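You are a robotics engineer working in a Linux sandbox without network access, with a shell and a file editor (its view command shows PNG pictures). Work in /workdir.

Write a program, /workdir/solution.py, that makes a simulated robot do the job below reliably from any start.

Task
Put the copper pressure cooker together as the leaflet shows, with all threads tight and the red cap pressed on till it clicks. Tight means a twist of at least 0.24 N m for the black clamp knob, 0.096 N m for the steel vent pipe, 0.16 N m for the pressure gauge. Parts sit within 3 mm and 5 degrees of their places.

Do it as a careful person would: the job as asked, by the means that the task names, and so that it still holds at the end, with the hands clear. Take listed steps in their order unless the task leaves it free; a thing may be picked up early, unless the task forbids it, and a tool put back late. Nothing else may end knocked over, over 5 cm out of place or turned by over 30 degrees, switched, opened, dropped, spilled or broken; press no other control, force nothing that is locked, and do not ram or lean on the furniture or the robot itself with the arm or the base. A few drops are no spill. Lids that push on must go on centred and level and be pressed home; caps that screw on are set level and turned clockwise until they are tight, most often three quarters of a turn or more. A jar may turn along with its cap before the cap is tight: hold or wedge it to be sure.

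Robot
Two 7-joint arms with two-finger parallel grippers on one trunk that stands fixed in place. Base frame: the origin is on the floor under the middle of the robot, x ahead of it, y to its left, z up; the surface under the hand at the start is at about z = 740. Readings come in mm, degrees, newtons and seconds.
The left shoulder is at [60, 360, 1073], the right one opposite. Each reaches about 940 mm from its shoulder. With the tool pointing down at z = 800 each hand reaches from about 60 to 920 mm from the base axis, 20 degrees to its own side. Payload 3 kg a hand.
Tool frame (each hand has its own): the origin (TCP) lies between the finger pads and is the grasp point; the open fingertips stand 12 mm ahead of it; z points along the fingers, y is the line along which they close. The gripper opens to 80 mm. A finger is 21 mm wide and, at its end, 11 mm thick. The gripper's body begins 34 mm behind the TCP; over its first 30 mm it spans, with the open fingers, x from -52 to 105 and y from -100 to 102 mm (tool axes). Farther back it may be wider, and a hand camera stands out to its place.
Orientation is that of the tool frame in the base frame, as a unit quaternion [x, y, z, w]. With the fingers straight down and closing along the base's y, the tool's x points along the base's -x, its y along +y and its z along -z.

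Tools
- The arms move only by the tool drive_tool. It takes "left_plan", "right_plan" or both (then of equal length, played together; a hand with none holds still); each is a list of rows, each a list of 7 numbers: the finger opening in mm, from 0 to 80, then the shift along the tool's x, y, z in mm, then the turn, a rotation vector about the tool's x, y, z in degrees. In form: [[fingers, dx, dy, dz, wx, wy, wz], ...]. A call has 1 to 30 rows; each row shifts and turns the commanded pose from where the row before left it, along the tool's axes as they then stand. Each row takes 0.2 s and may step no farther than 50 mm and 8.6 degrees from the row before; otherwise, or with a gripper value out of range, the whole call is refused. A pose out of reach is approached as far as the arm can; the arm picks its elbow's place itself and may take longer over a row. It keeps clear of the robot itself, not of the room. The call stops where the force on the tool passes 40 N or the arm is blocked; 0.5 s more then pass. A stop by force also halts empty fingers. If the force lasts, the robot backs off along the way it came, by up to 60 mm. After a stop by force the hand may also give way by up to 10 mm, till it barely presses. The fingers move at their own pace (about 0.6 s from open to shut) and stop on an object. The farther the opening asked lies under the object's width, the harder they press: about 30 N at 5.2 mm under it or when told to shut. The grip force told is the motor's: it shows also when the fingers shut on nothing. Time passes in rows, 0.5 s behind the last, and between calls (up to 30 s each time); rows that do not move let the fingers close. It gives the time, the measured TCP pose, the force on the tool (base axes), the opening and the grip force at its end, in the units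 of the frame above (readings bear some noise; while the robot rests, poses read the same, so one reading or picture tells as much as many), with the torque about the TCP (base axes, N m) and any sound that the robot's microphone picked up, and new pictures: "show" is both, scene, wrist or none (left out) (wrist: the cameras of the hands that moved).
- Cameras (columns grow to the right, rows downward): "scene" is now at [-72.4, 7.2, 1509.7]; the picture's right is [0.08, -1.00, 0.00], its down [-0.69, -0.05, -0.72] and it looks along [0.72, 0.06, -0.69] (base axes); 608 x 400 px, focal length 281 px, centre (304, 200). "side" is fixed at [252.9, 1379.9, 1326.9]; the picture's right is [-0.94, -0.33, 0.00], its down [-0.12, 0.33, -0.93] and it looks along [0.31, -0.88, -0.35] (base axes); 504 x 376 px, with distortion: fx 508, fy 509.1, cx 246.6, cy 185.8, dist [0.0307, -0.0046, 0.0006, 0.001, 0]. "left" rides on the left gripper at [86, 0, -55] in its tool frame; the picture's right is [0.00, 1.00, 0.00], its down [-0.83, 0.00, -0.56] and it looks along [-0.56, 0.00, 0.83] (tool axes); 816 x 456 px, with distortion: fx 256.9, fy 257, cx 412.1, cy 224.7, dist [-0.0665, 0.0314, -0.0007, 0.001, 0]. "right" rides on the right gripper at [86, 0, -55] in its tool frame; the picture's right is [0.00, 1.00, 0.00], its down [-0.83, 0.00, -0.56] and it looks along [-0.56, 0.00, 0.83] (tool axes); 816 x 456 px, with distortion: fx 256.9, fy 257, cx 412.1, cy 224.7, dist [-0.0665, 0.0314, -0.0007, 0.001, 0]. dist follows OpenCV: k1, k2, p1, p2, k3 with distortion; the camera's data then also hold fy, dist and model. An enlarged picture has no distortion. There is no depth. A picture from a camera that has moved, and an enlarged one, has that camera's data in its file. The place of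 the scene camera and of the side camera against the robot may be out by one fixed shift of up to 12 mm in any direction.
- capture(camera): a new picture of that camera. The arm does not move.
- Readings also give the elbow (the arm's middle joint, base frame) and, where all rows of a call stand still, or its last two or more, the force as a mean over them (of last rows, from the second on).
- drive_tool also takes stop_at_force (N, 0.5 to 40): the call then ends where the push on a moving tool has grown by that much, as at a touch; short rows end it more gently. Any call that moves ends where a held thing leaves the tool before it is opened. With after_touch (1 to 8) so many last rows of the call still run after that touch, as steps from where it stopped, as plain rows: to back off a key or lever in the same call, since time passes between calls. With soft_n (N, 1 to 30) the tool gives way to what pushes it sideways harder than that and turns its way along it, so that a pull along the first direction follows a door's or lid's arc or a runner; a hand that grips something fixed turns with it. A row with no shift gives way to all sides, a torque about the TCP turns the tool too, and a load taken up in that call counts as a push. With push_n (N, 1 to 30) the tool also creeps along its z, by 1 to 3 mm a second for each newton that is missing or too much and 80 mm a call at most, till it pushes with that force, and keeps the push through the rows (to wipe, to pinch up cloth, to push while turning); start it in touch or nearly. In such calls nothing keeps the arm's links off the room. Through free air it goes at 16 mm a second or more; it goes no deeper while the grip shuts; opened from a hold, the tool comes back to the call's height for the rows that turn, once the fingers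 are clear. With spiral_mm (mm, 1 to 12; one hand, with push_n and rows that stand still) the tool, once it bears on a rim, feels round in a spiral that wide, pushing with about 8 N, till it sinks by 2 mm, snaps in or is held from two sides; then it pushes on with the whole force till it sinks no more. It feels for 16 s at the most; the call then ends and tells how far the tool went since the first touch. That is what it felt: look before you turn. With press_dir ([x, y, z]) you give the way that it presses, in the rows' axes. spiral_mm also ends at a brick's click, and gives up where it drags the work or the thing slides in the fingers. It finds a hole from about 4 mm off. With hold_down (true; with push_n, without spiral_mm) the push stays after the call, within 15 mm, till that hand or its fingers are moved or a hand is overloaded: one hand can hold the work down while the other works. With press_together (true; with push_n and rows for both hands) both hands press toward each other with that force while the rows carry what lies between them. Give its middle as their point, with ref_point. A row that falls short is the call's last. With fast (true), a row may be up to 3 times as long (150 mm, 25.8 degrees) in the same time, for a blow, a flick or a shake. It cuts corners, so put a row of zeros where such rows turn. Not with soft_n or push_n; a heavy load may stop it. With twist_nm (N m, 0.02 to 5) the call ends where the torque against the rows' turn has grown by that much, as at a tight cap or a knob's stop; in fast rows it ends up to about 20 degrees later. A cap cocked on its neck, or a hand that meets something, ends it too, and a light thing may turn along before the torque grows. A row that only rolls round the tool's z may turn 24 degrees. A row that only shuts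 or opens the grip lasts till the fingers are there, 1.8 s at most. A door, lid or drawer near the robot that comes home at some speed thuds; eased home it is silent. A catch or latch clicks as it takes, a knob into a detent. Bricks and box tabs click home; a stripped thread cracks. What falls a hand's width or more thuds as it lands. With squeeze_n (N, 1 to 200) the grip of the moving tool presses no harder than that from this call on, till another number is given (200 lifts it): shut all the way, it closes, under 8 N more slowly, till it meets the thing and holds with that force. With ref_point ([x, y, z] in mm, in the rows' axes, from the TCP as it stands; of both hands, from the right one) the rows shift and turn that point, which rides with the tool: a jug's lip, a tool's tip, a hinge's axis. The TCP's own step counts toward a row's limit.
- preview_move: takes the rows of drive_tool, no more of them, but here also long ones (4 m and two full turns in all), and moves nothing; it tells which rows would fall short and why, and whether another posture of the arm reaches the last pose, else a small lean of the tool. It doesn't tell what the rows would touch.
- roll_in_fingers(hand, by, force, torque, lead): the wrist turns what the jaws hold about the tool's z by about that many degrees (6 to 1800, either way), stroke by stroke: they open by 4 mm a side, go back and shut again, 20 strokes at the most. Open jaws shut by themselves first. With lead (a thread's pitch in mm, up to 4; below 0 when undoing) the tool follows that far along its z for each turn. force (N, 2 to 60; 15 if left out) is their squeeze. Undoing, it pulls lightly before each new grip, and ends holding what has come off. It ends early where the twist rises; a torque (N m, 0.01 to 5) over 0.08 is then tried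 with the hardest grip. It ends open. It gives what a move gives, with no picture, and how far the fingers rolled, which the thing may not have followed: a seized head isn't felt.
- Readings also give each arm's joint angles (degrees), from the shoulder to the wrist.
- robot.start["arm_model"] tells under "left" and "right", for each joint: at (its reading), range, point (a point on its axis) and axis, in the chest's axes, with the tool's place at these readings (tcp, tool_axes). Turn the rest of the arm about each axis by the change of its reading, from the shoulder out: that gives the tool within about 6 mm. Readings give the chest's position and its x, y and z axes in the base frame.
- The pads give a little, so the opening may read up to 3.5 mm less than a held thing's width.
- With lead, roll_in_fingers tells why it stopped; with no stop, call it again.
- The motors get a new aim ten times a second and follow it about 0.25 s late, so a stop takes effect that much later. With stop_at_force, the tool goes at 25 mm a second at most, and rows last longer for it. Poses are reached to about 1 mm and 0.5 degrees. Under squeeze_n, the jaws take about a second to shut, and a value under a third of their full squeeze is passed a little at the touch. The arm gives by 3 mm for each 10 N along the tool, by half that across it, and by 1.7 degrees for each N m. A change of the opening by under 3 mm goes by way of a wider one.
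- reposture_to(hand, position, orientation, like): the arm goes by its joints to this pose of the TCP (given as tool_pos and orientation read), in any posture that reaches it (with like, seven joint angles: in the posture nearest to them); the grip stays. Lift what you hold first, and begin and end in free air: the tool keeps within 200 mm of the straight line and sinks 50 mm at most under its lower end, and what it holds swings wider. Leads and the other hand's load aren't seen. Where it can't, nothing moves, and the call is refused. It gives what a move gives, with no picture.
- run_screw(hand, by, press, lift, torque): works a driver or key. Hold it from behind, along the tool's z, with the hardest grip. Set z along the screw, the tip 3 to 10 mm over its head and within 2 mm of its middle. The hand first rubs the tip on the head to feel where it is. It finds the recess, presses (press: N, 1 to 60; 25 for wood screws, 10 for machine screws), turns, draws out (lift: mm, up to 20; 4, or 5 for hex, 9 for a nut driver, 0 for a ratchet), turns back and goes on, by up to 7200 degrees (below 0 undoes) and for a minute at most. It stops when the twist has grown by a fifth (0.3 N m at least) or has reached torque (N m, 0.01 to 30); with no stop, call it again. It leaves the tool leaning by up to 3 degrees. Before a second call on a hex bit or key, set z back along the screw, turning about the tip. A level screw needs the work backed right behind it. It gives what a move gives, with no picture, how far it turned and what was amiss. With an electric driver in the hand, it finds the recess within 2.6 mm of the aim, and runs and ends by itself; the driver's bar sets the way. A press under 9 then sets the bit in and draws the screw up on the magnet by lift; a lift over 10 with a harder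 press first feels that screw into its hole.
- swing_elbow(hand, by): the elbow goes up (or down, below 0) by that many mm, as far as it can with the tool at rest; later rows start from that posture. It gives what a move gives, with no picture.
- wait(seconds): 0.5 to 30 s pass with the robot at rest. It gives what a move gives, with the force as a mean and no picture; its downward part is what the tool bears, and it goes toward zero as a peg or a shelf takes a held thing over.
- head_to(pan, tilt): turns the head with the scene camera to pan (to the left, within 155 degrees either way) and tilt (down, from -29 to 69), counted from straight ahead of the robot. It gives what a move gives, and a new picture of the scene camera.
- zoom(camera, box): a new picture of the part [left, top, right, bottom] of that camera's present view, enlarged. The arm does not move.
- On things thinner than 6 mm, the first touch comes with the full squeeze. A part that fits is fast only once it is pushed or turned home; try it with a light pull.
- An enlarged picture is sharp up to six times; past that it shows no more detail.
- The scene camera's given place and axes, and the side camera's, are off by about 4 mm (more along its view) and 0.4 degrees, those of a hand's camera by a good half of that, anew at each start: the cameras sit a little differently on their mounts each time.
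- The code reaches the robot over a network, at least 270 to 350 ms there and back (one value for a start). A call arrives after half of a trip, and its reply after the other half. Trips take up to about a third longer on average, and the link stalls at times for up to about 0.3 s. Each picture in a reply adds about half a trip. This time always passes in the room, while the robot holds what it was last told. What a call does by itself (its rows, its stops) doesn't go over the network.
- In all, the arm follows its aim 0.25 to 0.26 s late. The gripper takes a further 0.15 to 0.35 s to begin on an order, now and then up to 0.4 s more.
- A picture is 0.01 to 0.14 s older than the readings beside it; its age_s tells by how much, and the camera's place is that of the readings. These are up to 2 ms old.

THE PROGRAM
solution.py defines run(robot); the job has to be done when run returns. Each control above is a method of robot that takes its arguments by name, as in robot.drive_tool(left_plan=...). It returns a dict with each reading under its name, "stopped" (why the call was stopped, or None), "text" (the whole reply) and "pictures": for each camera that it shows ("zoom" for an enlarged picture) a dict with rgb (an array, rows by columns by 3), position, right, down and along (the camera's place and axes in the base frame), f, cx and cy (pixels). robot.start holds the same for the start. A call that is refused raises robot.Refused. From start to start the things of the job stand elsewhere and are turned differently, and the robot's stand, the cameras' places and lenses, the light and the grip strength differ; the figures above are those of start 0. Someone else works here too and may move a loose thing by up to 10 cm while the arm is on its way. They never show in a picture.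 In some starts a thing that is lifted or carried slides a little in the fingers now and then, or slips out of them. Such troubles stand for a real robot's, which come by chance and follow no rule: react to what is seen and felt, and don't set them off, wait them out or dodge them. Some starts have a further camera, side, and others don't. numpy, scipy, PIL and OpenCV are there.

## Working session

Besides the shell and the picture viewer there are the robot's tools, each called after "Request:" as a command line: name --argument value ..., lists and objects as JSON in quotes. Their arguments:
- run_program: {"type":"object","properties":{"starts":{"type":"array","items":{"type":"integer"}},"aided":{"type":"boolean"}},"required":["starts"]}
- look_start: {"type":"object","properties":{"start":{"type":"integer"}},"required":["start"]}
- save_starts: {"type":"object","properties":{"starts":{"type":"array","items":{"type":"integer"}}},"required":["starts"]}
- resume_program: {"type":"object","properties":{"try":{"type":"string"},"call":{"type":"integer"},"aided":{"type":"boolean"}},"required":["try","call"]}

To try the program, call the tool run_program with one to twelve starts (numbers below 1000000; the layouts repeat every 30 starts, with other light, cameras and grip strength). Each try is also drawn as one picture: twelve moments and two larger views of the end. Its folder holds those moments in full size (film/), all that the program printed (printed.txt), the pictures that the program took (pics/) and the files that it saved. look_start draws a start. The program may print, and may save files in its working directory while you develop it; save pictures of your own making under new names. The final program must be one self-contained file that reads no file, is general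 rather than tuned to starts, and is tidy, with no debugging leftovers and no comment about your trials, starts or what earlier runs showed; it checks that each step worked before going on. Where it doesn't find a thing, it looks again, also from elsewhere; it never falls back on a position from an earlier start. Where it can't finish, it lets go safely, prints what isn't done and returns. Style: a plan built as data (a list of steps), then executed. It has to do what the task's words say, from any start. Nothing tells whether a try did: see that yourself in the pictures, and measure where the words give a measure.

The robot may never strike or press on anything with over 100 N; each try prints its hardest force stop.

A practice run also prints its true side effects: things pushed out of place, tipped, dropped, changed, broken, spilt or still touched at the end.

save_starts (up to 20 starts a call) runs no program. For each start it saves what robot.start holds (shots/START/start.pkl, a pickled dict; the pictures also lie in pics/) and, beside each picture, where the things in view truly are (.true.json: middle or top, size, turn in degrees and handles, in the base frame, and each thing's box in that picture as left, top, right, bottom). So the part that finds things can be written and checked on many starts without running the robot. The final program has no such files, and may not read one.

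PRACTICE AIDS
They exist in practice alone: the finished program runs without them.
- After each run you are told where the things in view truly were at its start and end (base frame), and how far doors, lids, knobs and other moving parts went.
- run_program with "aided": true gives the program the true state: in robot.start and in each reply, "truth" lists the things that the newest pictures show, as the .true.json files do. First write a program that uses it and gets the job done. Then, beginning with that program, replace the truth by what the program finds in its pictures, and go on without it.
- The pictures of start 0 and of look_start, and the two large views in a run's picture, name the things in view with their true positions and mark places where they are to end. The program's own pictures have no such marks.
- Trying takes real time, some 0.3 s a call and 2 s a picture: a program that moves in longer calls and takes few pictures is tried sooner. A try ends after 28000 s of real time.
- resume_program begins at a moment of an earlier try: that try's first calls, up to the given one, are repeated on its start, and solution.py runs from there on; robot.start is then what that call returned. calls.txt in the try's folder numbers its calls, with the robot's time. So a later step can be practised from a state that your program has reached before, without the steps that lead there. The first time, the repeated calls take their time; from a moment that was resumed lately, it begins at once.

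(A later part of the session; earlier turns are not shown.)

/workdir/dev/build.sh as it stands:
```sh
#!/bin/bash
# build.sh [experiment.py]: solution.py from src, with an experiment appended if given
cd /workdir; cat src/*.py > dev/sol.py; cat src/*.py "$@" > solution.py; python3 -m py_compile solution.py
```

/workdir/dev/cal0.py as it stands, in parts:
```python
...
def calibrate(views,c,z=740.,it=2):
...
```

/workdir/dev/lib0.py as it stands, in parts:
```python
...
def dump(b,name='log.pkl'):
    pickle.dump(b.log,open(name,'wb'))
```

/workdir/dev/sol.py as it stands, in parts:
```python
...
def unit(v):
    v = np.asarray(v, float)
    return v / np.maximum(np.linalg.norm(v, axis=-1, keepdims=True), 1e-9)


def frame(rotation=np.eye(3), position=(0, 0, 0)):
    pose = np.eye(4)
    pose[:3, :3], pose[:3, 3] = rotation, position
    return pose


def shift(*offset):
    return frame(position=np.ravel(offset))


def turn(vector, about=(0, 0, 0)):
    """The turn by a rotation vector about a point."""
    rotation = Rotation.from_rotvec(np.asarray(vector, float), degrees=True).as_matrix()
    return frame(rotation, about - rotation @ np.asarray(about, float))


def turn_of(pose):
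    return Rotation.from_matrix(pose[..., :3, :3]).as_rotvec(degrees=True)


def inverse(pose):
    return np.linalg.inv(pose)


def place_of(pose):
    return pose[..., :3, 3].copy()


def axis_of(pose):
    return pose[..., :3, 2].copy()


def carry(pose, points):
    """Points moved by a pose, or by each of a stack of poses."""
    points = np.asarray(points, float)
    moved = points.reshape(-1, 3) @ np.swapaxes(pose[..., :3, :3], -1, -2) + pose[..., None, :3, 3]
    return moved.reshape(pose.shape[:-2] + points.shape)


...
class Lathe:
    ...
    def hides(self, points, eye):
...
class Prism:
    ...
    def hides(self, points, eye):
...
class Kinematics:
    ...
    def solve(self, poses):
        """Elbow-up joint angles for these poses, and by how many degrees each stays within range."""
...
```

View /workdir/v/m.png

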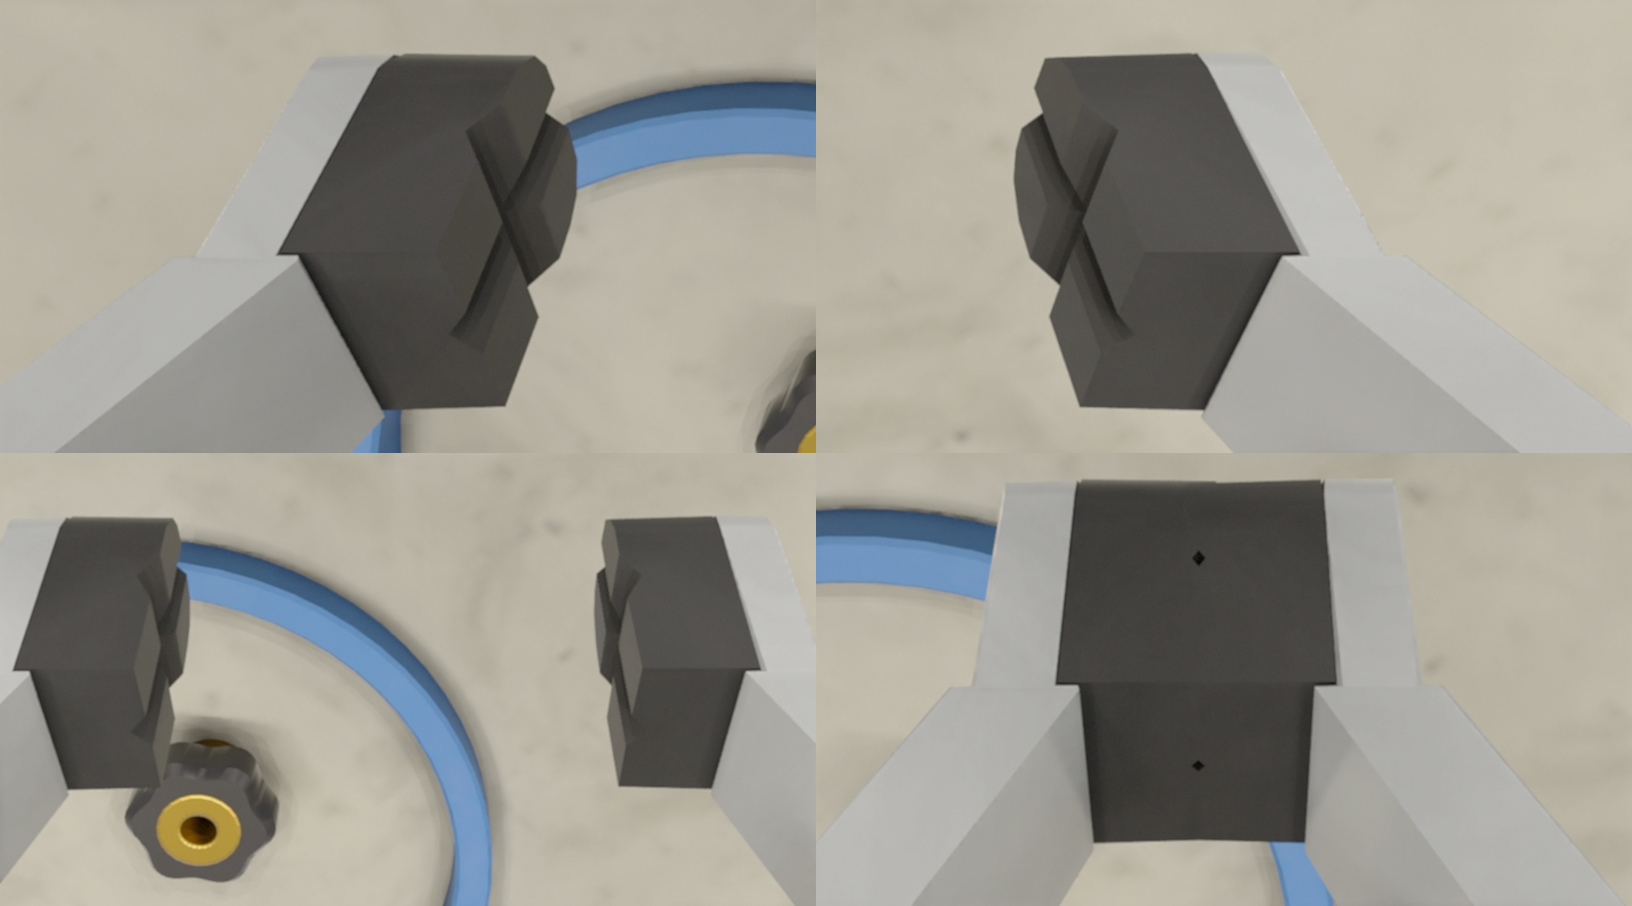

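View /workdir/v/m2.png

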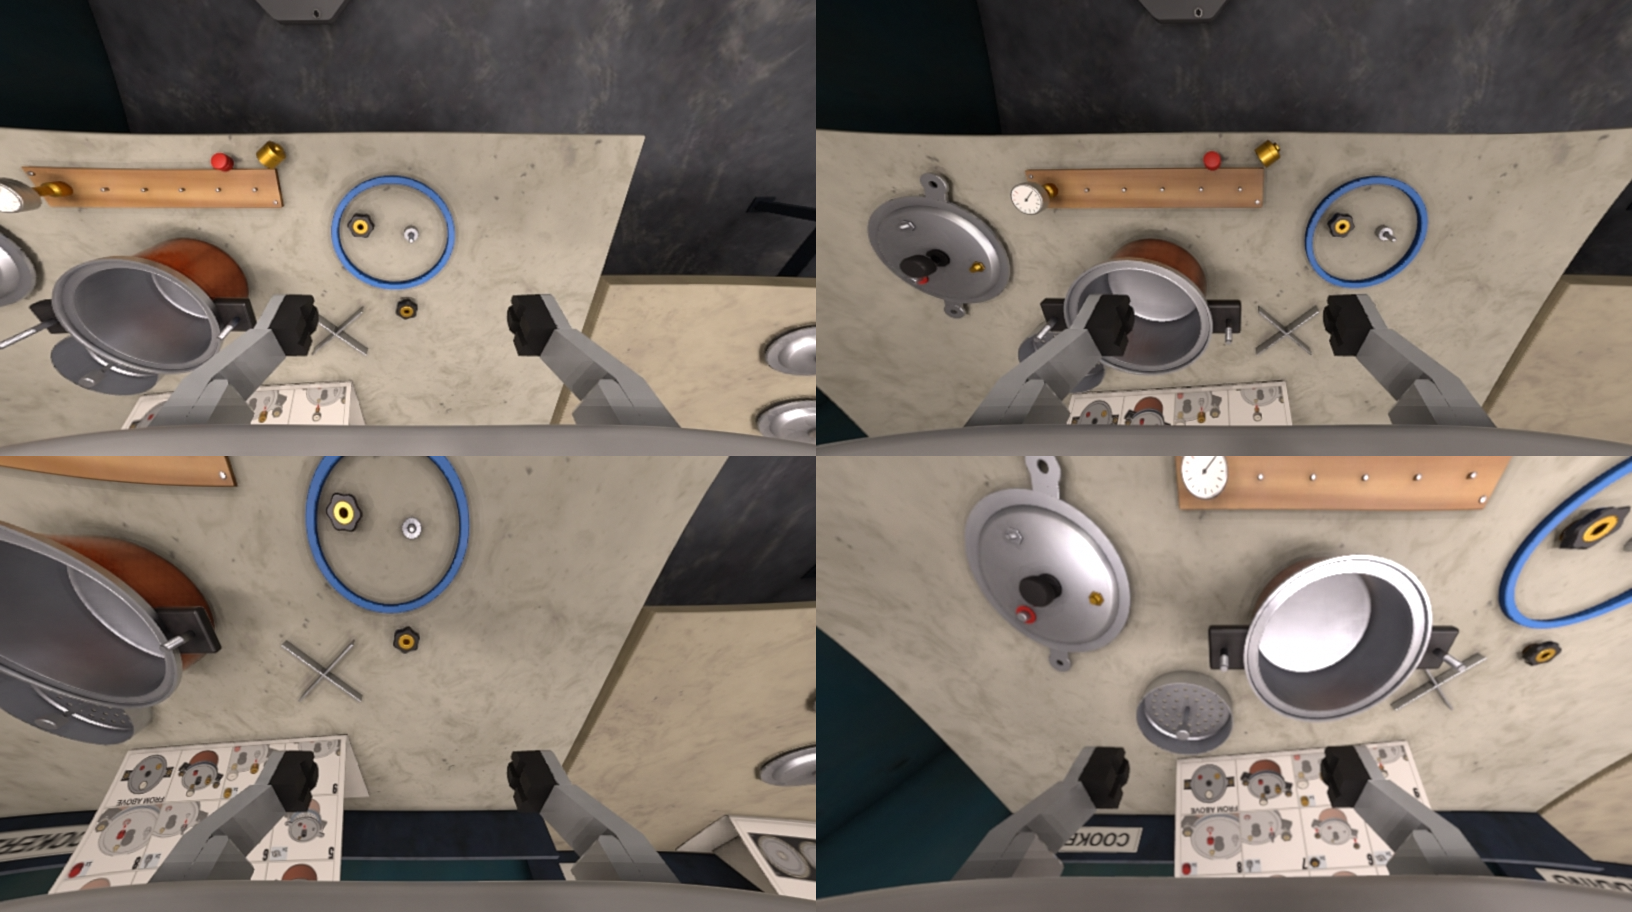

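```bash
cd /workdir; cat > src/c_vision.py <<'EOF'


# ---------------------------------------------------------------------------------------------
# Pictures, and fitting shapes to their edges
# ---------------------------------------------------------------------------------------------

class View:
    """A picture with the pose of its camera and the things that stood before the lens."""

    def __init__(self, picture, camera, blinds=()):
        self.rgb, self.camera, self.blinds = picture["rgb"], camera, list(blinds)
        self.eye = place_of(camera)
        self.focal = np.array([picture["f"], picture.get("fy", picture["f"])])
        self.centre = np.array([picture["cx"], picture["cy"]]) - 0.5
        self.distortion = picture.get("dist", np.zeros(5))
        self.blurs = {}

    def project(self, points):
        local = (points - self.eye) @ self.camera[:3, :3]
        x, y = np.moveaxis((local[..., :2] / local[..., 2:].clip(1e-3)).clip(-3, 3), -1, 0)
        k1, k2, p1, p2, k3 = self.distortion
        square = x * x + y * y
        gain = 1 + square * (k1 + square * (k2 + square * k3))
        bent = np.stack([x * gain + 2 * p1 * x * y + p2 * (square + 2 * x * x),
                         y * gain + 2 * p2 * x * y + p1 * (square + 2 * y * y)], axis=-1)
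        return bent * self.focal + self.centre

    def pixel_size(self, points):
        return ((points - self.eye) @ axis_of(self.camera)).clip(1e-3) / self.focal[0]

    def frames(self, points, margin=3):
        pixels = self.project(points)
        return ((pixels > margin) & (pixels < np.array(self.rgb.shape[1::-1]) - 1 - margin)).all(axis=-1)

    def sees(self, points, others=()):
        seen = self.frames(points)
        for shape, pose in (*self.blinds, *others):
            if seen.any():
                back = inverse(pose)
                seen[seen] = ~shape.hides(carry(back, points[seen]), carry(back, self.eye))
        return seen

    def tones(self, blur):
        """The picture as log brightness and two log colour ratios, which shade changes little."""
        blur = 2 ** (np.round(2 * np.log2(max(blur, 0.7))) / 2)
        if blur not in self.blurs:
            red, green, blue = np.moveaxis(np.log(self.rgb.astype(np.float32) + 20), -1, 0)
            tones = np.stack([(red + green + blue) / 3, 2 * (red - green), 2 * (green - blue)], axis=-1)
            self.blurs[blur] = cv2.GaussianBlur(tones, (0, 0), blur)
        return self.blurs[blur]

    def sample(self, image, points):
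        pixels = self.project(points).astype(np.float32)
        flat = pixels.reshape(-1, 2)
        flat = np.resize(flat, (-(-len(flat) // 1024), 1024, 2))
        values = cv2.remap(image, flat, None, cv2.INTER_LINEAR, borderMode=cv2.BORDER_REPLICATE)
        return values.reshape(-1, *image.shape[2:])[:pixels.size // 2].reshape(*pixels.shape[:-1], *image.shape[2:])

    def edges_near(self, points, directions, reach):
        """For each point of an outline: the way across it, how far along that an edge lies, and its weight."""
        across = unit(np.cross(points - self.eye, directions))
        pixel = self.pixel_size(points)
        step = np.maximum(reach / 8, 0.45 * pixel)
        steps = np.arange(-9, 10)
        probes = (points[:, None, None] + (step[:, None] * steps)[..., None, None] * across[:, None, None]
                  + (step[:, None] * [-2, 0, 2])[:, None, :, None] * directions[:, None, None])
        profile = self.sample(self.tones(0.8 * np.median(step / pixel)), probes).mean(axis=2)
        slope = np.linalg.norm(profile[:, 2:] - profile[:, :-2], axis=-1)
        before, peak, after = slope[:, :-2], slope[:, 1:-1], slope[:, 2:]
        weight = peak ** 2 / (peak ** 2 + 0.06 ** 2)
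        merit = ((peak > before) & (peak >= after)) * np.sqrt(peak) * weight * np.exp(-(steps[2:-2] / 7.0) ** 2)
        best = (np.arange(len(points)), merit.argmax(axis=1))
        fraction = 0.5 * (after - before)[best] / np.maximum((2 * peak - before - after)[best], 1e-6)
        return across, (steps[2:-2][best[1]] + fraction.clip(-0.5, 0.5)) * step, weight[best] * (merit[best] > 0)

    def outline(self, shape, pose, others=(), spacing=None):
        """The points of a shape's edges that this picture shows, with their directions."""
        spacing = spacing or max(shape.size / 45, 2 * self.pixel_size(carry(pose, shape.middle)))
        points, directions, normals = shape.outline(carry(inverse(pose), self.eye), spacing)
        seen = self.sees(carry(pose, points + 0.3 * normals), others)
        return carry(pose, points[seen]), directions[seen] @ pose[:3, :3].T


def align(outline, views, pose, centre, leeway, reaches):
    """Moves a pose till its outline lies on the views' edges.

    The leeway tells by how much the first guess may be off, along and about the base axes; each reach
    is one round that looks so far for edges. Gives the pose and the share of the outline that has an edge.
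    """
    stiffness = 1 / np.array(leeway, float) ** 2
    total, support = np.zeros(6), 0.0
    for reach in reaches:
        rows, offsets, weights, blurs = [], [], [], []
        for view in views:
            points, directions = outline(view, pose)
            if len(points) > 5:
                across, offset, weight = view.edges_near(points, directions, reach)
                rows.append(np.c_[across, np.radians(np.cross(points - centre, across))])
                offsets.append(offset)
                weights.append(weight)
                blurs.append(np.hypot(0.12, 0.5 * view.pixel_size(points)))
        if not rows:
            return pose, 0.0
        rows, offsets, weights, blurs = map(np.concatenate, (rows, offsets, weights, blurs))
        change = np.zeros(6)
        for width in (0.7, 0.5, 0.35, 0.25, 0.25):
            scale = np.maximum(blurs, width * reach)
            trust = weights / (1 + ((offsets - rows @ change) / scale) ** 2) ** 2 / (4 * scale ** 2)
            change = np.linalg.solve(rows.T @ (trust[:, None] * rows) + np.diag(stiffness),
                                     rows.T @ (trust * offsets) - stiffness * total)
        support = float(np.mean(weights * (np.abs(offsets - rows @ change) < 2.2 * blurs)))
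        pose = shift(change[:3]) @ turn(change[3:], centre) @ pose
        centre, total = centre + change[:3], total + change
    return pose, support


def reaches_from(first):
    return [*np.geomspace(first, 0.6, int(np.ceil(np.log(max(first, 0.7) / 0.6) / np.log(1.45))) + 1), 0.6]


def fit(shape, pose, views, leeway, reach=3.0, others=()):
    """The pose of a shape that suits the views best, and the share of its outline that they confirm."""
    return align(lambda view, now: view.outline(shape, now, others), views, pose,
                 carry(pose, shape.middle), leeway, reaches_from(reach))
EOF
dev/build.sh; cat > dev/cal3.py <<'EOF'
import sys,pickle; sys.path.insert(0,'/workdir/dev')
from sol import *
import cal0
np.set_printoptions(precision=2, suppress=True, linewidth=200)
NOM=frame(Rotation.from_euler('xyz',[-34.2,0,90],degrees=True).as_matrix(),[85.6,0,-54.4])
def told(pic):
    return frame(Rotation.from_matrix(np.array([pic['right'],pic['down'],pic['along']]).T).as_matrix(),pic['position'])@inverse(NOM)
def tools(E):
    d=np.median([np.r_[turn_of(e['pose']@inverse(told(e['pic']))),place_of(e['pose'])-place_of(told(e['pic']))] for e in E],0)
    for e in E:
        t=told(e['pic']); e['tool']=shift(d[3:])@turn(d[:3],place_of(t))@t
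    return d
if __name__=='__main__':
  out={}
  for s in (0,1,2,3,4,17):
    D=pickle.load(open(f'/workdir/runs/006_start{s}/log.pkl','rb'))
    for h in ('left','right'):
        E=[e for e in D['log'] if e['hand']==h]; d=tools(E)
        V=[]
        for e in E:
            if e['tag'] in('cal','survey'):
                v=cal0.View(e['pic']); C=e['tool']@NOM; v.R0=C[:3,:3]; v.p0=C[:3,3]; V.append(v)
        print(s,h,d)
        x=cal0.calibrate(V,E[4]['pose'][:2,3]+[20,-40 if h=='left' else 60])
        out[s,h]=NOM@frame(turn(x[3:6])[:3,:3],x[:3])
  pickle.dump(out,open('/workdir/dev/mounts.pkl','wb'))
EOF
time python3 dev/cal3.py | awk 'NR%3!=2'
```

```text
0 left [0.11 0.09 0.05 0.05 0.22 0.11]
5383 x [  1.69  -0.07  -2.93  -0.04   0.07   0.06 739.42] med 0.13604255312736768
0 right [ 0.11  0.09  0.06 -0.82  0.21 -0.63]
5156 x [  1.75  -1.53  -2.06  -0.08  -0.13   0.11 739.5 ] med 0.14269310666087165
1 left [ 0.05 -0.05 -0.09 -0.11 -0.03  0.6 ]
5927 x [ -0.21   1.02   0.89   0.08   0.04  -0.07 739.76] med 0.16393937442649076
1 right [ 0.01 -0.03 -0.06 -0.36 -1.1  -0.4 ]
4286 x [ -1.16  -1.76   2.77  -0.09  -0.03   0.26 739.96] med 0.15077199227176408
2 left [ 0.01  0.04  0.02 -0.14 -0.12  0.31]
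4049 x [  1.09  -0.14   0.22   0.12  -0.04   0.11 739.68] med 0.14735278200117818
2 right [-0.02  0.07  0.01  0.45 -1.04 -0.49]
4377 x [ -2.8   -1.05   1.16  -0.03  -0.03   0.07 739.99] med 0.129085678948627
3 left [0.06 0.03 0.04 0.15 0.18 0.46]
5954 x [  2.61  -0.67   3.95   0.19  -0.14  -0.17 739.76] med 0.15531662059579787
3 right [ 0.06  0.01  0.02 -0.79  1.17  0.11]
4784 x [ -0.66  -0.04  -9.03  -0.04  -0.14   0.1  740.37] med 0.14325656017140886
4 left [-0.03  0.06 -0.08 -0.06 -0.04  0.27]
4401 x [ -0.11   0.81  -1.32   0.27  -0.02   0.06 739.63] med 0.13072560977053627
4 right [-0.08  0.03 -0.04 -0.32  0.59 -0.37]
3304 x [  0.59   3.14  -0.29   0.16   0.34   0.2  740.13] med 0.1494034332012859
17 left [ 0.02  0.02 -0.04  0.07  0.03  0.27]
5639 x [  2.07   0.16  -2.7   -0.15  -0.06  -0.17 739.72] med 0.10879343604835867
17 right [ 0.06 -0.01 -0.08  0.64  0.65 -0.41]
4094 x [  0.63   1.14  -2.69   0.13  -0.    -0.21 739.66] med 0.13849449317321216
real	3m36.074s
user	3m28.190s
sys	0m17.462s
```

```bash
cd /workdir && ls -la . src dev v | head -120
```

```text
.:
total 72
drwxr-xr-x 10 agent agent  4096 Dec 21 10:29 .
drwxr-xr-x 22 root  root   4096 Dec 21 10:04 ..
drwxr-xr-x  2 agent agent  4096 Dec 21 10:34 __pycache__
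drwxr-xr-x  2 agent agent  4096 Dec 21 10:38 dev
drwxr-xr-x  2 agent agent  4096 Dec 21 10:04 pics
drwxr-xr-x 12 agent agent  4096 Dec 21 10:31 runs
drwxr-xr-x 22 agent agent  4096 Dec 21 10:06 shots
-rw-r--r--  1 agent agent 28648 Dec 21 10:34 solution.py
drwxr-xr-x  2 agent agent  4096 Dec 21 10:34 src
drwxr-xr-x  3 agent agent  4096 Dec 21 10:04 start0
drwxr-xr-x  2 agent agent  4096 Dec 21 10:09 v

dev:
total 100
drwxr-xr-x  2 agent agent  4096 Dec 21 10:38 .
drwxr-xr-x 10 agent agent  4096 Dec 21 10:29 ..
-rwxr-xr-x  1 agent agent   206 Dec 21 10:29 build.sh
-rw-r--r--  1 agent agent  4233 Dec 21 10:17 cal0.py
-rw-r--r--  1 agent agent  2808 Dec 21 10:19 cal1.py
-rw-r--r--  1 agent agent  1411 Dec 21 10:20 cal2.py
-rw-r--r--  1 agent agent  1232 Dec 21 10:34 cal3.py
-rw-r--r--  1 agent agent  1034 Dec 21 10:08 e1.py
-rw-r--r--  1 agent agent  2171 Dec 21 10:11 e2.py
-rw-r--r--  1 agent agent  3284 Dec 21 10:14 e3.py
-rw-r--r--  1 agent agent  1746 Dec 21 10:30 e4.py
-rw-r--r--  1 agent agent  3260 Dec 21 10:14 lib0.py
-rw-r--r--  1 agent agent   495 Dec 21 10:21 lm.py
-rw-r--r--  1 agent agent  3990 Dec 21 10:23 meas.py
-rw-r--r--  1 agent agent   653 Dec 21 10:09 mont.py
-rw-r--r--  1 agent agent  2125 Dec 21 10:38 mounts.pkl
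-rw-r--r--  1 agent agent 28648 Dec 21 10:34 sol.py
-rw-r--r--  1 agent agent   580 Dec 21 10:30 util.py

src:
total 40
drwxr-xr-x  2 agent agent  4096 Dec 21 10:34 .
drwxr-xr-x 10 agent agent  4096 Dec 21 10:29 ..
-rw-r--r--  1 agent agent  3143 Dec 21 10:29 a_geometry.py
-rw-r--r--  1 agent agent 10899 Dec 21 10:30 b_solids.py
-rw-r--r--  1 agent agent  6768 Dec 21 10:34 c_vision.py
-rw-r--r--  1 agent agent  7838 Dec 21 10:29 d_arm.py

v:
total 6492
drwxr-xr-x  2 agent agent    4096 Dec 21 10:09 .
drwxr-xr-x 10 agent agent    4096 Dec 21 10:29 ..
-rw-r--r--  1 agent agent 1417061 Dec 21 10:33 m.png
-rw-r--r--  1 agent agent 1849573 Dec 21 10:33 m2.png
-rw-r--r--  1 agent agent 3369060 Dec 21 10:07 scenes.png
```

```bash
cd /workdir && cat src/a_geometry.py src/b_solids.py
```

```text
"""Assembles the pressure cooker as its leaflet shows.

Every part has a small solid model that is fitted to the edges in the hand cameras' pictures, on the
table, in the fingers and at its place. Grasps are searched for reach and clearance. The job is the
list PLAN at the end of the file; each step is checked before the next one begins.

Units are mm, degrees, N and N m. A pose is a 4 x 4 matrix, in the base frame unless named otherwise.
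"""
import itertools
from dataclasses import dataclass, field

import cv2
import numpy as np
from scipy import ndimage
from scipy.spatial.transform import Rotation


class Trouble(Exception):
    """Something did not go as planned."""


# ---------------------------------------------------------------------------------------------
# Poses
# ---------------------------------------------------------------------------------------------

X, Y, Z = np.eye(3)


def unit(v):
    v = np.asarray(v, float)
    return v / np.maximum(np.linalg.norm(v, axis=-1, keepdims=True), 1e-9)


def frame(rotation=np.eye(3), position=(0, 0, 0)):
    pose = np.eye(4)
    pose[:3, :3], pose[:3, 3] = rotation, position
    return pose


def shift(*offset):
    return frame(position=np.ravel(offset))


def turn(vector, about=(0, 0, 0)):
    """The turn by a rotation vector about a point."""
    rotation = Rotation.from_rotvec(np.asarray(vector, float), degrees=True).as_matrix()
    return frame(rotation, about - rotation @ np.asarray(about, float))


def turn_of(pose):
    return Rotation.from_matrix(pose[..., :3, :3]).as_rotvec(degrees=True)


def inverse(pose):
    return np.linalg.inv(pose)


def place_of(pose):
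    return pose[..., :3, 3].copy()


def axis_of(pose):
    return pose[..., :3, 2].copy()


def carry(pose, points):
    """Points moved by a pose, or by each of a stack of poses."""
    points = np.asarray(points, float)
    moved = points.reshape(-1, 3) @ np.swapaxes(pose[..., :3, :3], -1, -2) + pose[..., None, :3, 3]
    return moved.reshape(pose.shape[:-2] + points.shape)


def angle_between(a, b):
    return np.degrees(np.arccos(np.clip(np.sum(unit(a) * unit(b), axis=-1), -1, 1)))


def swing(a, b, about=(0, 0, 0)):
    """The least turn that takes direction a to direction b."""
    normal = np.cross(a, b)
    if np.linalg.norm(normal) < 1e-6:
        normal = np.cross(a, X if abs(unit(a)[0]) < 0.9 else Y)
    return turn(unit(normal) * angle_between(a, b), about)


def wrap(angle, period=360.0):
    return (angle + period / 2) % period - period / 2


def heading(v):
    return np.degrees(np.arctan2(v[..., 1], v[..., 0]))


def toward(angle):
    angle = np.radians(angle)
    return np.stack([np.cos(angle), np.sin(angle), np.zeros_like(angle)], axis=-1)


def flat_distance(a, b):
    return np.linalg.norm((np.asarray(a) - b)[..., :2], axis=-1)


def standing(position, yaw=0.0):
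    return shift(position) @ turn(Z * yaw)


FINGERS_DOWN = turn(Y * 180)


def hand_pose(position, yaw=0.0, lean=0.0):
    """Fingers down, the camera behind them as seen along yaw; lean tips the fingers away from it."""
    return standing(position, yaw) @ turn(-Y * lean) @ FINGERS_DOWN


# ---------------------------------------------------------------------------------------------
# Solids: their outlines as a camera sees them, what they hide, and how far points are from them
# ---------------------------------------------------------------------------------------------

def polygon_distance(corners, points):
    """Distance of plane points from a closed polygon, negative inside."""
    start = corners[:, None]
    side = np.roll(corners, -1, axis=0)[:, None] - start
    offset = points[None] - start
    along = np.clip((offset * side).sum(-1) / (side * side).sum(-1), 0, 1)
    distance = np.linalg.norm(offset - along[..., None] * side, axis=-1).min(axis=0)
    straddles = (offset[..., 1] >= 0) != (offset[..., 1] >= side[..., 1])
    left = (side[..., 0] * offset[..., 1] - side[..., 1] * offset[..., 0]) * side[..., 1] > 0
    return np.where((straddles & left).sum(axis=0) % 2, -distance, distance)


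class Lathe:
    """A turned solid. The profile of (radius, height) runs anticlockwise; creases are its sharp corners."""

    def __init__(self, profile, creases=(), at=(0, 0)):
        self.profile, self.creases = np.array(profile, float), set(creases)
        self.centre = np.array([*at, 0.0])
        self.sides = np.roll(self.profile, -1, axis=0) - self.profile
        self.normals = unit(self.sides[:, ::-1] * [1, -1])
        radius = self.profile[:, 0].max()
        self.box = self.centre + [[-radius, -radius, self.profile[:, 1].min()], [radius, radius, self.profile[:, 1].max()]]

    def outline(self, eye, spacing):
        """Points of the edges that face the eye, with their directions and outward normals."""
        eye = eye - self.centre
        found = []
        for i, (radius, height) in enumerate(self.profile):
            before, after = self.normals[i - 1], self.normals[i]
            if radius > 0:
                out = toward(np.linspace(0, 360, int(np.clip(6.3 * radius / spacing, 14, 120)), endpoint=False))
                seen = [n[0] * (out @ eye - radius) + n[1] * (eye[2] - height) > 0 for n in (before, after)]
                convex = before[0] * after[1] - before[1] * after[0] > 0
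                out = out[(seen[0] != seen[1]) & convex | seen[0] & seen[1] & (i in self.creases)]
                normal = unit(before + after)
                found.append((out * radius + Z * height, np.cross(Z, out), out * normal[0] + Z * normal[1]))
            length = np.linalg.norm(self.sides[i])
            if after[0] > 0.2 and length > 1.5:
                cosine = (radius - after[1] * (eye[2] - height) / after[0]) / max(np.hypot(*eye[:2]), 1e-6)
                if abs(cosine) < 1:
                    count = int(np.ceil(length / spacing))
                    r, z = (self.profile[i] + np.outer((np.arange(count) + 0.5) / count, self.sides[i])).T
                    for out in toward(heading(eye) + np.degrees(np.arccos(cosine)) * np.array([1, -1])):
                        found.append((np.outer(r, out) + np.outer(z, Z),
                                      np.tile(unit(out * self.sides[i, 0] + Z * self.sides[i, 1]), (count, 1)),
                                      np.tile(out * after[0] + Z * after[1], (count, 1))))
        points, directions, normals = map(np.concatenate, zip(*found))
        return points + self.centre, directions, normals

    def hides(self, points, eye):
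        start, ray = (points - self.centre)[None], (eye - points)[None]
        (r, z), (dr, dz) = self.profile.T[..., None], self.sides.T[..., None]
        dz = np.where(np.abs(dz) < 0.01, 0.01, dz)
        r_start, r_ray = r + dr / dz * (start[..., 2] - z), dr / dz * ray[..., 2]
        a = (ray[..., :2] ** 2).sum(-1) - r_ray ** 2
        b = (start[..., :2] * ray[..., :2]).sum(-1) - r_start * r_ray
        c = (start[..., :2] ** 2).sum(-1) - r_start ** 2
        square = b * b - a * c
        hidden = np.zeros(len(points), bool)
        for sign in (1, -1):
            t = (-b + sign * np.sqrt(square.clip(0))) / np.where(np.abs(a) < 1e-9, 1e-9, a)
            along = (start[..., 2] + t * ray[..., 2] - z) / dz
            hidden |= ((square > 0) & (t > 0) & (t < 1) & (along >= 0) & (along <= 1)).any(axis=0)
        return hidden

    def distance(self, points):
        points = points - self.centre
        return polygon_distance(self.profile, np.c_[np.hypot(points[:, 0], points[:, 1]) + 1e-6, points[:, 2]])

    def surface(self, spacing):
        rings = []
        for corner, side in zip(self.profile, self.sides):
            count = int(np.ceil(np.linalg.norm(side) / spacing))
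            for r, z in corner + np.outer(np.arange(count) / count, side):
                if r > 0:
                    rings.append(toward(np.linspace(0, 360, max(8, int(6.3 * r / spacing)), endpoint=False)) * r + Z * z)
        return np.concatenate(rings) + self.centre


class Prism:
    """A plane polygon, anticlockwise, drawn out from one height to another."""

    def __init__(self, corners, bottom, top, creases=True):
        self.corners, self.levels, self.creases = np.array(corners, float), (bottom, top), creases
        self.sides = np.roll(self.corners, -1, axis=0) - self.corners
        self.normals = np.c_[unit(self.sides[:, ::-1] * [1, -1]), np.zeros(len(self.sides))]
        self.box = np.array([[*self.corners.min(axis=0), bottom], [*self.corners.max(axis=0), top]])

    def rim(self, spacing):
        """Points round the polygon, with the number of the side that each lies on."""
        counts = np.ceil(np.linalg.norm(self.sides, axis=1) / spacing).astype(int)
        side = np.repeat(np.arange(len(counts)), counts)
        along = np.concatenate([(np.arange(count) + 0.5) / count for count in counts])
        return np.c_[self.corners[side] + self.sides[side] * along[:, None], np.zeros(len(side))], side

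    def outline(self, eye, spacing):
        rim, side = self.rim(spacing)
        wall_seen = ((eye[:2] - self.corners) * self.normals[:, :2]).sum(-1) > 0
        found = []
        for level, up in zip(self.levels, (-1, 1)):
            end_seen = up * (eye[2] - level) > 0
            keep = (wall_seen[side] != end_seen) | wall_seen[side] & end_seen & self.creases
            normals = self.normals[side[keep]]
            found.append((rim[keep] + Z * level, np.cross(Z, normals), unit(normals + up * Z)))
        count = int(np.ceil(np.ptp(self.levels) / spacing))
        heights = self.levels[0] + np.ptp(self.levels) * (np.arange(count) + 0.5) / count
        for i in np.flatnonzero(wall_seen != np.roll(wall_seen, 1)):
            if np.cross(self.normals[i - 1], self.normals[i])[2] > 0:
                found.append((np.c_[np.tile(self.corners[i], (count, 1)), heights], np.tile(Z, (count, 1)),
                              np.tile(unit(self.normals[i - 1] + self.normals[i]), (count, 1))))
        return tuple(map(np.concatenate, zip(*found)))

    def hides(self, points, eye):
        ray = eye - points
        offset, side = self.corners[:, None] - points[None, :, :2], self.sides[:, None]
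        cross = ray[:, 0] * side[..., 1] - ray[:, 1] * side[..., 0]
        cross = np.where(np.abs(cross) < 1e-9, 1e-9, cross)
        t = (offset[..., 0] * side[..., 1] - offset[..., 1] * side[..., 0]) / cross
        along = (offset[..., 0] * ray[:, 1] - offset[..., 1] * ray[:, 0]) / cross
        height = points[:, 2] + t * ray[:, 2]
        hidden = ((t > 0) & (t < 1) & (along >= 0) & (along <= 1)
                  & (height > self.levels[0]) & (height < self.levels[1])).any(axis=0)
        for level in self.levels:
            t = (level - points[:, 2]) / np.where(np.abs(ray[:, 2]) < 1e-9, 1e-9, ray[:, 2])
            hidden |= (t > 0) & (t < 1) & (polygon_distance(self.corners, (points + t[:, None] * ray)[:, :2]) < 0)
        return hidden

    def distance(self, points):
        beside = polygon_distance(self.corners, points[:, :2])
        beyond = np.maximum(self.levels[0] - points[:, 2], points[:, 2] - self.levels[1])
        return np.hypot(beside.clip(0), beyond.clip(0)) + np.maximum(beside, beyond).clip(None, 0)

    def surface(self, spacing):
        rim, _ = self.rim(spacing)
        rim = np.r_[rim, np.c_[self.corners, np.zeros(len(self.corners))]]
        walls = [rim + Z * z for z in np.linspace(*self.levels, int(np.ceil(np.ptp(self.levels) / spacing)) + 1)]
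        grid = np.stack(np.meshgrid(*[np.arange(lo + spacing / 2, hi, spacing) for lo, hi in self.box.T[:2]]), -1).reshape(-1, 2)
        grid = grid[polygon_distance(self.corners, grid) < 0]
        return np.concatenate(walls + [np.c_[grid, np.full(len(grid), z)] for z in self.levels])


def block(xs, ys, zs, creases=True):
    (x0, x1), (y0, y1) = sorted(xs), sorted(ys)
    return Prism([(x0, y0), (x1, y0), (x1, y1), (x0, y1)], *zs, creases)


def cylinder(radius, bottom, top, at=(0, 0), creases=()):
    return Lathe([(0, bottom), (radius, bottom), (radius, top), (0, top)], creases, at)


class Shape:
    """A rigid set of solids. Unseen ones take up room but have no edges to go by."""

    def __init__(self, *solids, unseen=()):
        self.seen, self.solids = solids, (*solids, *unseen)
        corners = np.concatenate([solid.box for solid in self.solids])
        self.box = np.array([corners.min(axis=0), corners.max(axis=0)])
        self.middle, self.size = self.box.mean(axis=0), np.linalg.norm(np.ptp(self.box, axis=0))

    def outline(self, eye, spacing):
        """The visible edge points with their directions and normals, all in the shape's own frame."""
        points, directions, normals = map(np.concatenate, zip(*(s.outline(eye, spacing) for s in self.seen)))
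        outside = points + 0.25 * normals
        visible = ~self.hides(outside, eye)
        if len(self.solids) > 1:
            visible &= self.distance(outside, within=1) > 0
        return points[visible], directions[visible], normals[visible]

    def hides(self, points, eye):
        hidden = np.zeros(len(points), bool)
        ray = eye - points
        ray = np.where(np.abs(ray) < 1e-9, 1e-9, ray)
        for solid in self.solids:
            ends = (solid.box[:, None] - points) / ray
            near = ~hidden & (ends.min(axis=0).max(axis=1).clip(0) <= ends.max(axis=0).min(axis=1).clip(None, 1))
            if near.any():
                hidden[near] = solid.hides(points[near], eye)
        return hidden

    def distance(self, points, within):
        """Signed distances of points from the shape, cut off at within."""
        distance = np.full(len(points), float(within))
        for solid in self.solids:
            near = ((points > solid.box[0] - within) & (points < solid.box[1] + within)).all(axis=1)
            if near.any():
                distance[near] = np.minimum(distance[near], solid.distance(points[near]))
        return distance

    def surface(self, spacing):
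        return np.concatenate([solid.surface(spacing) for solid in self.solids])
```

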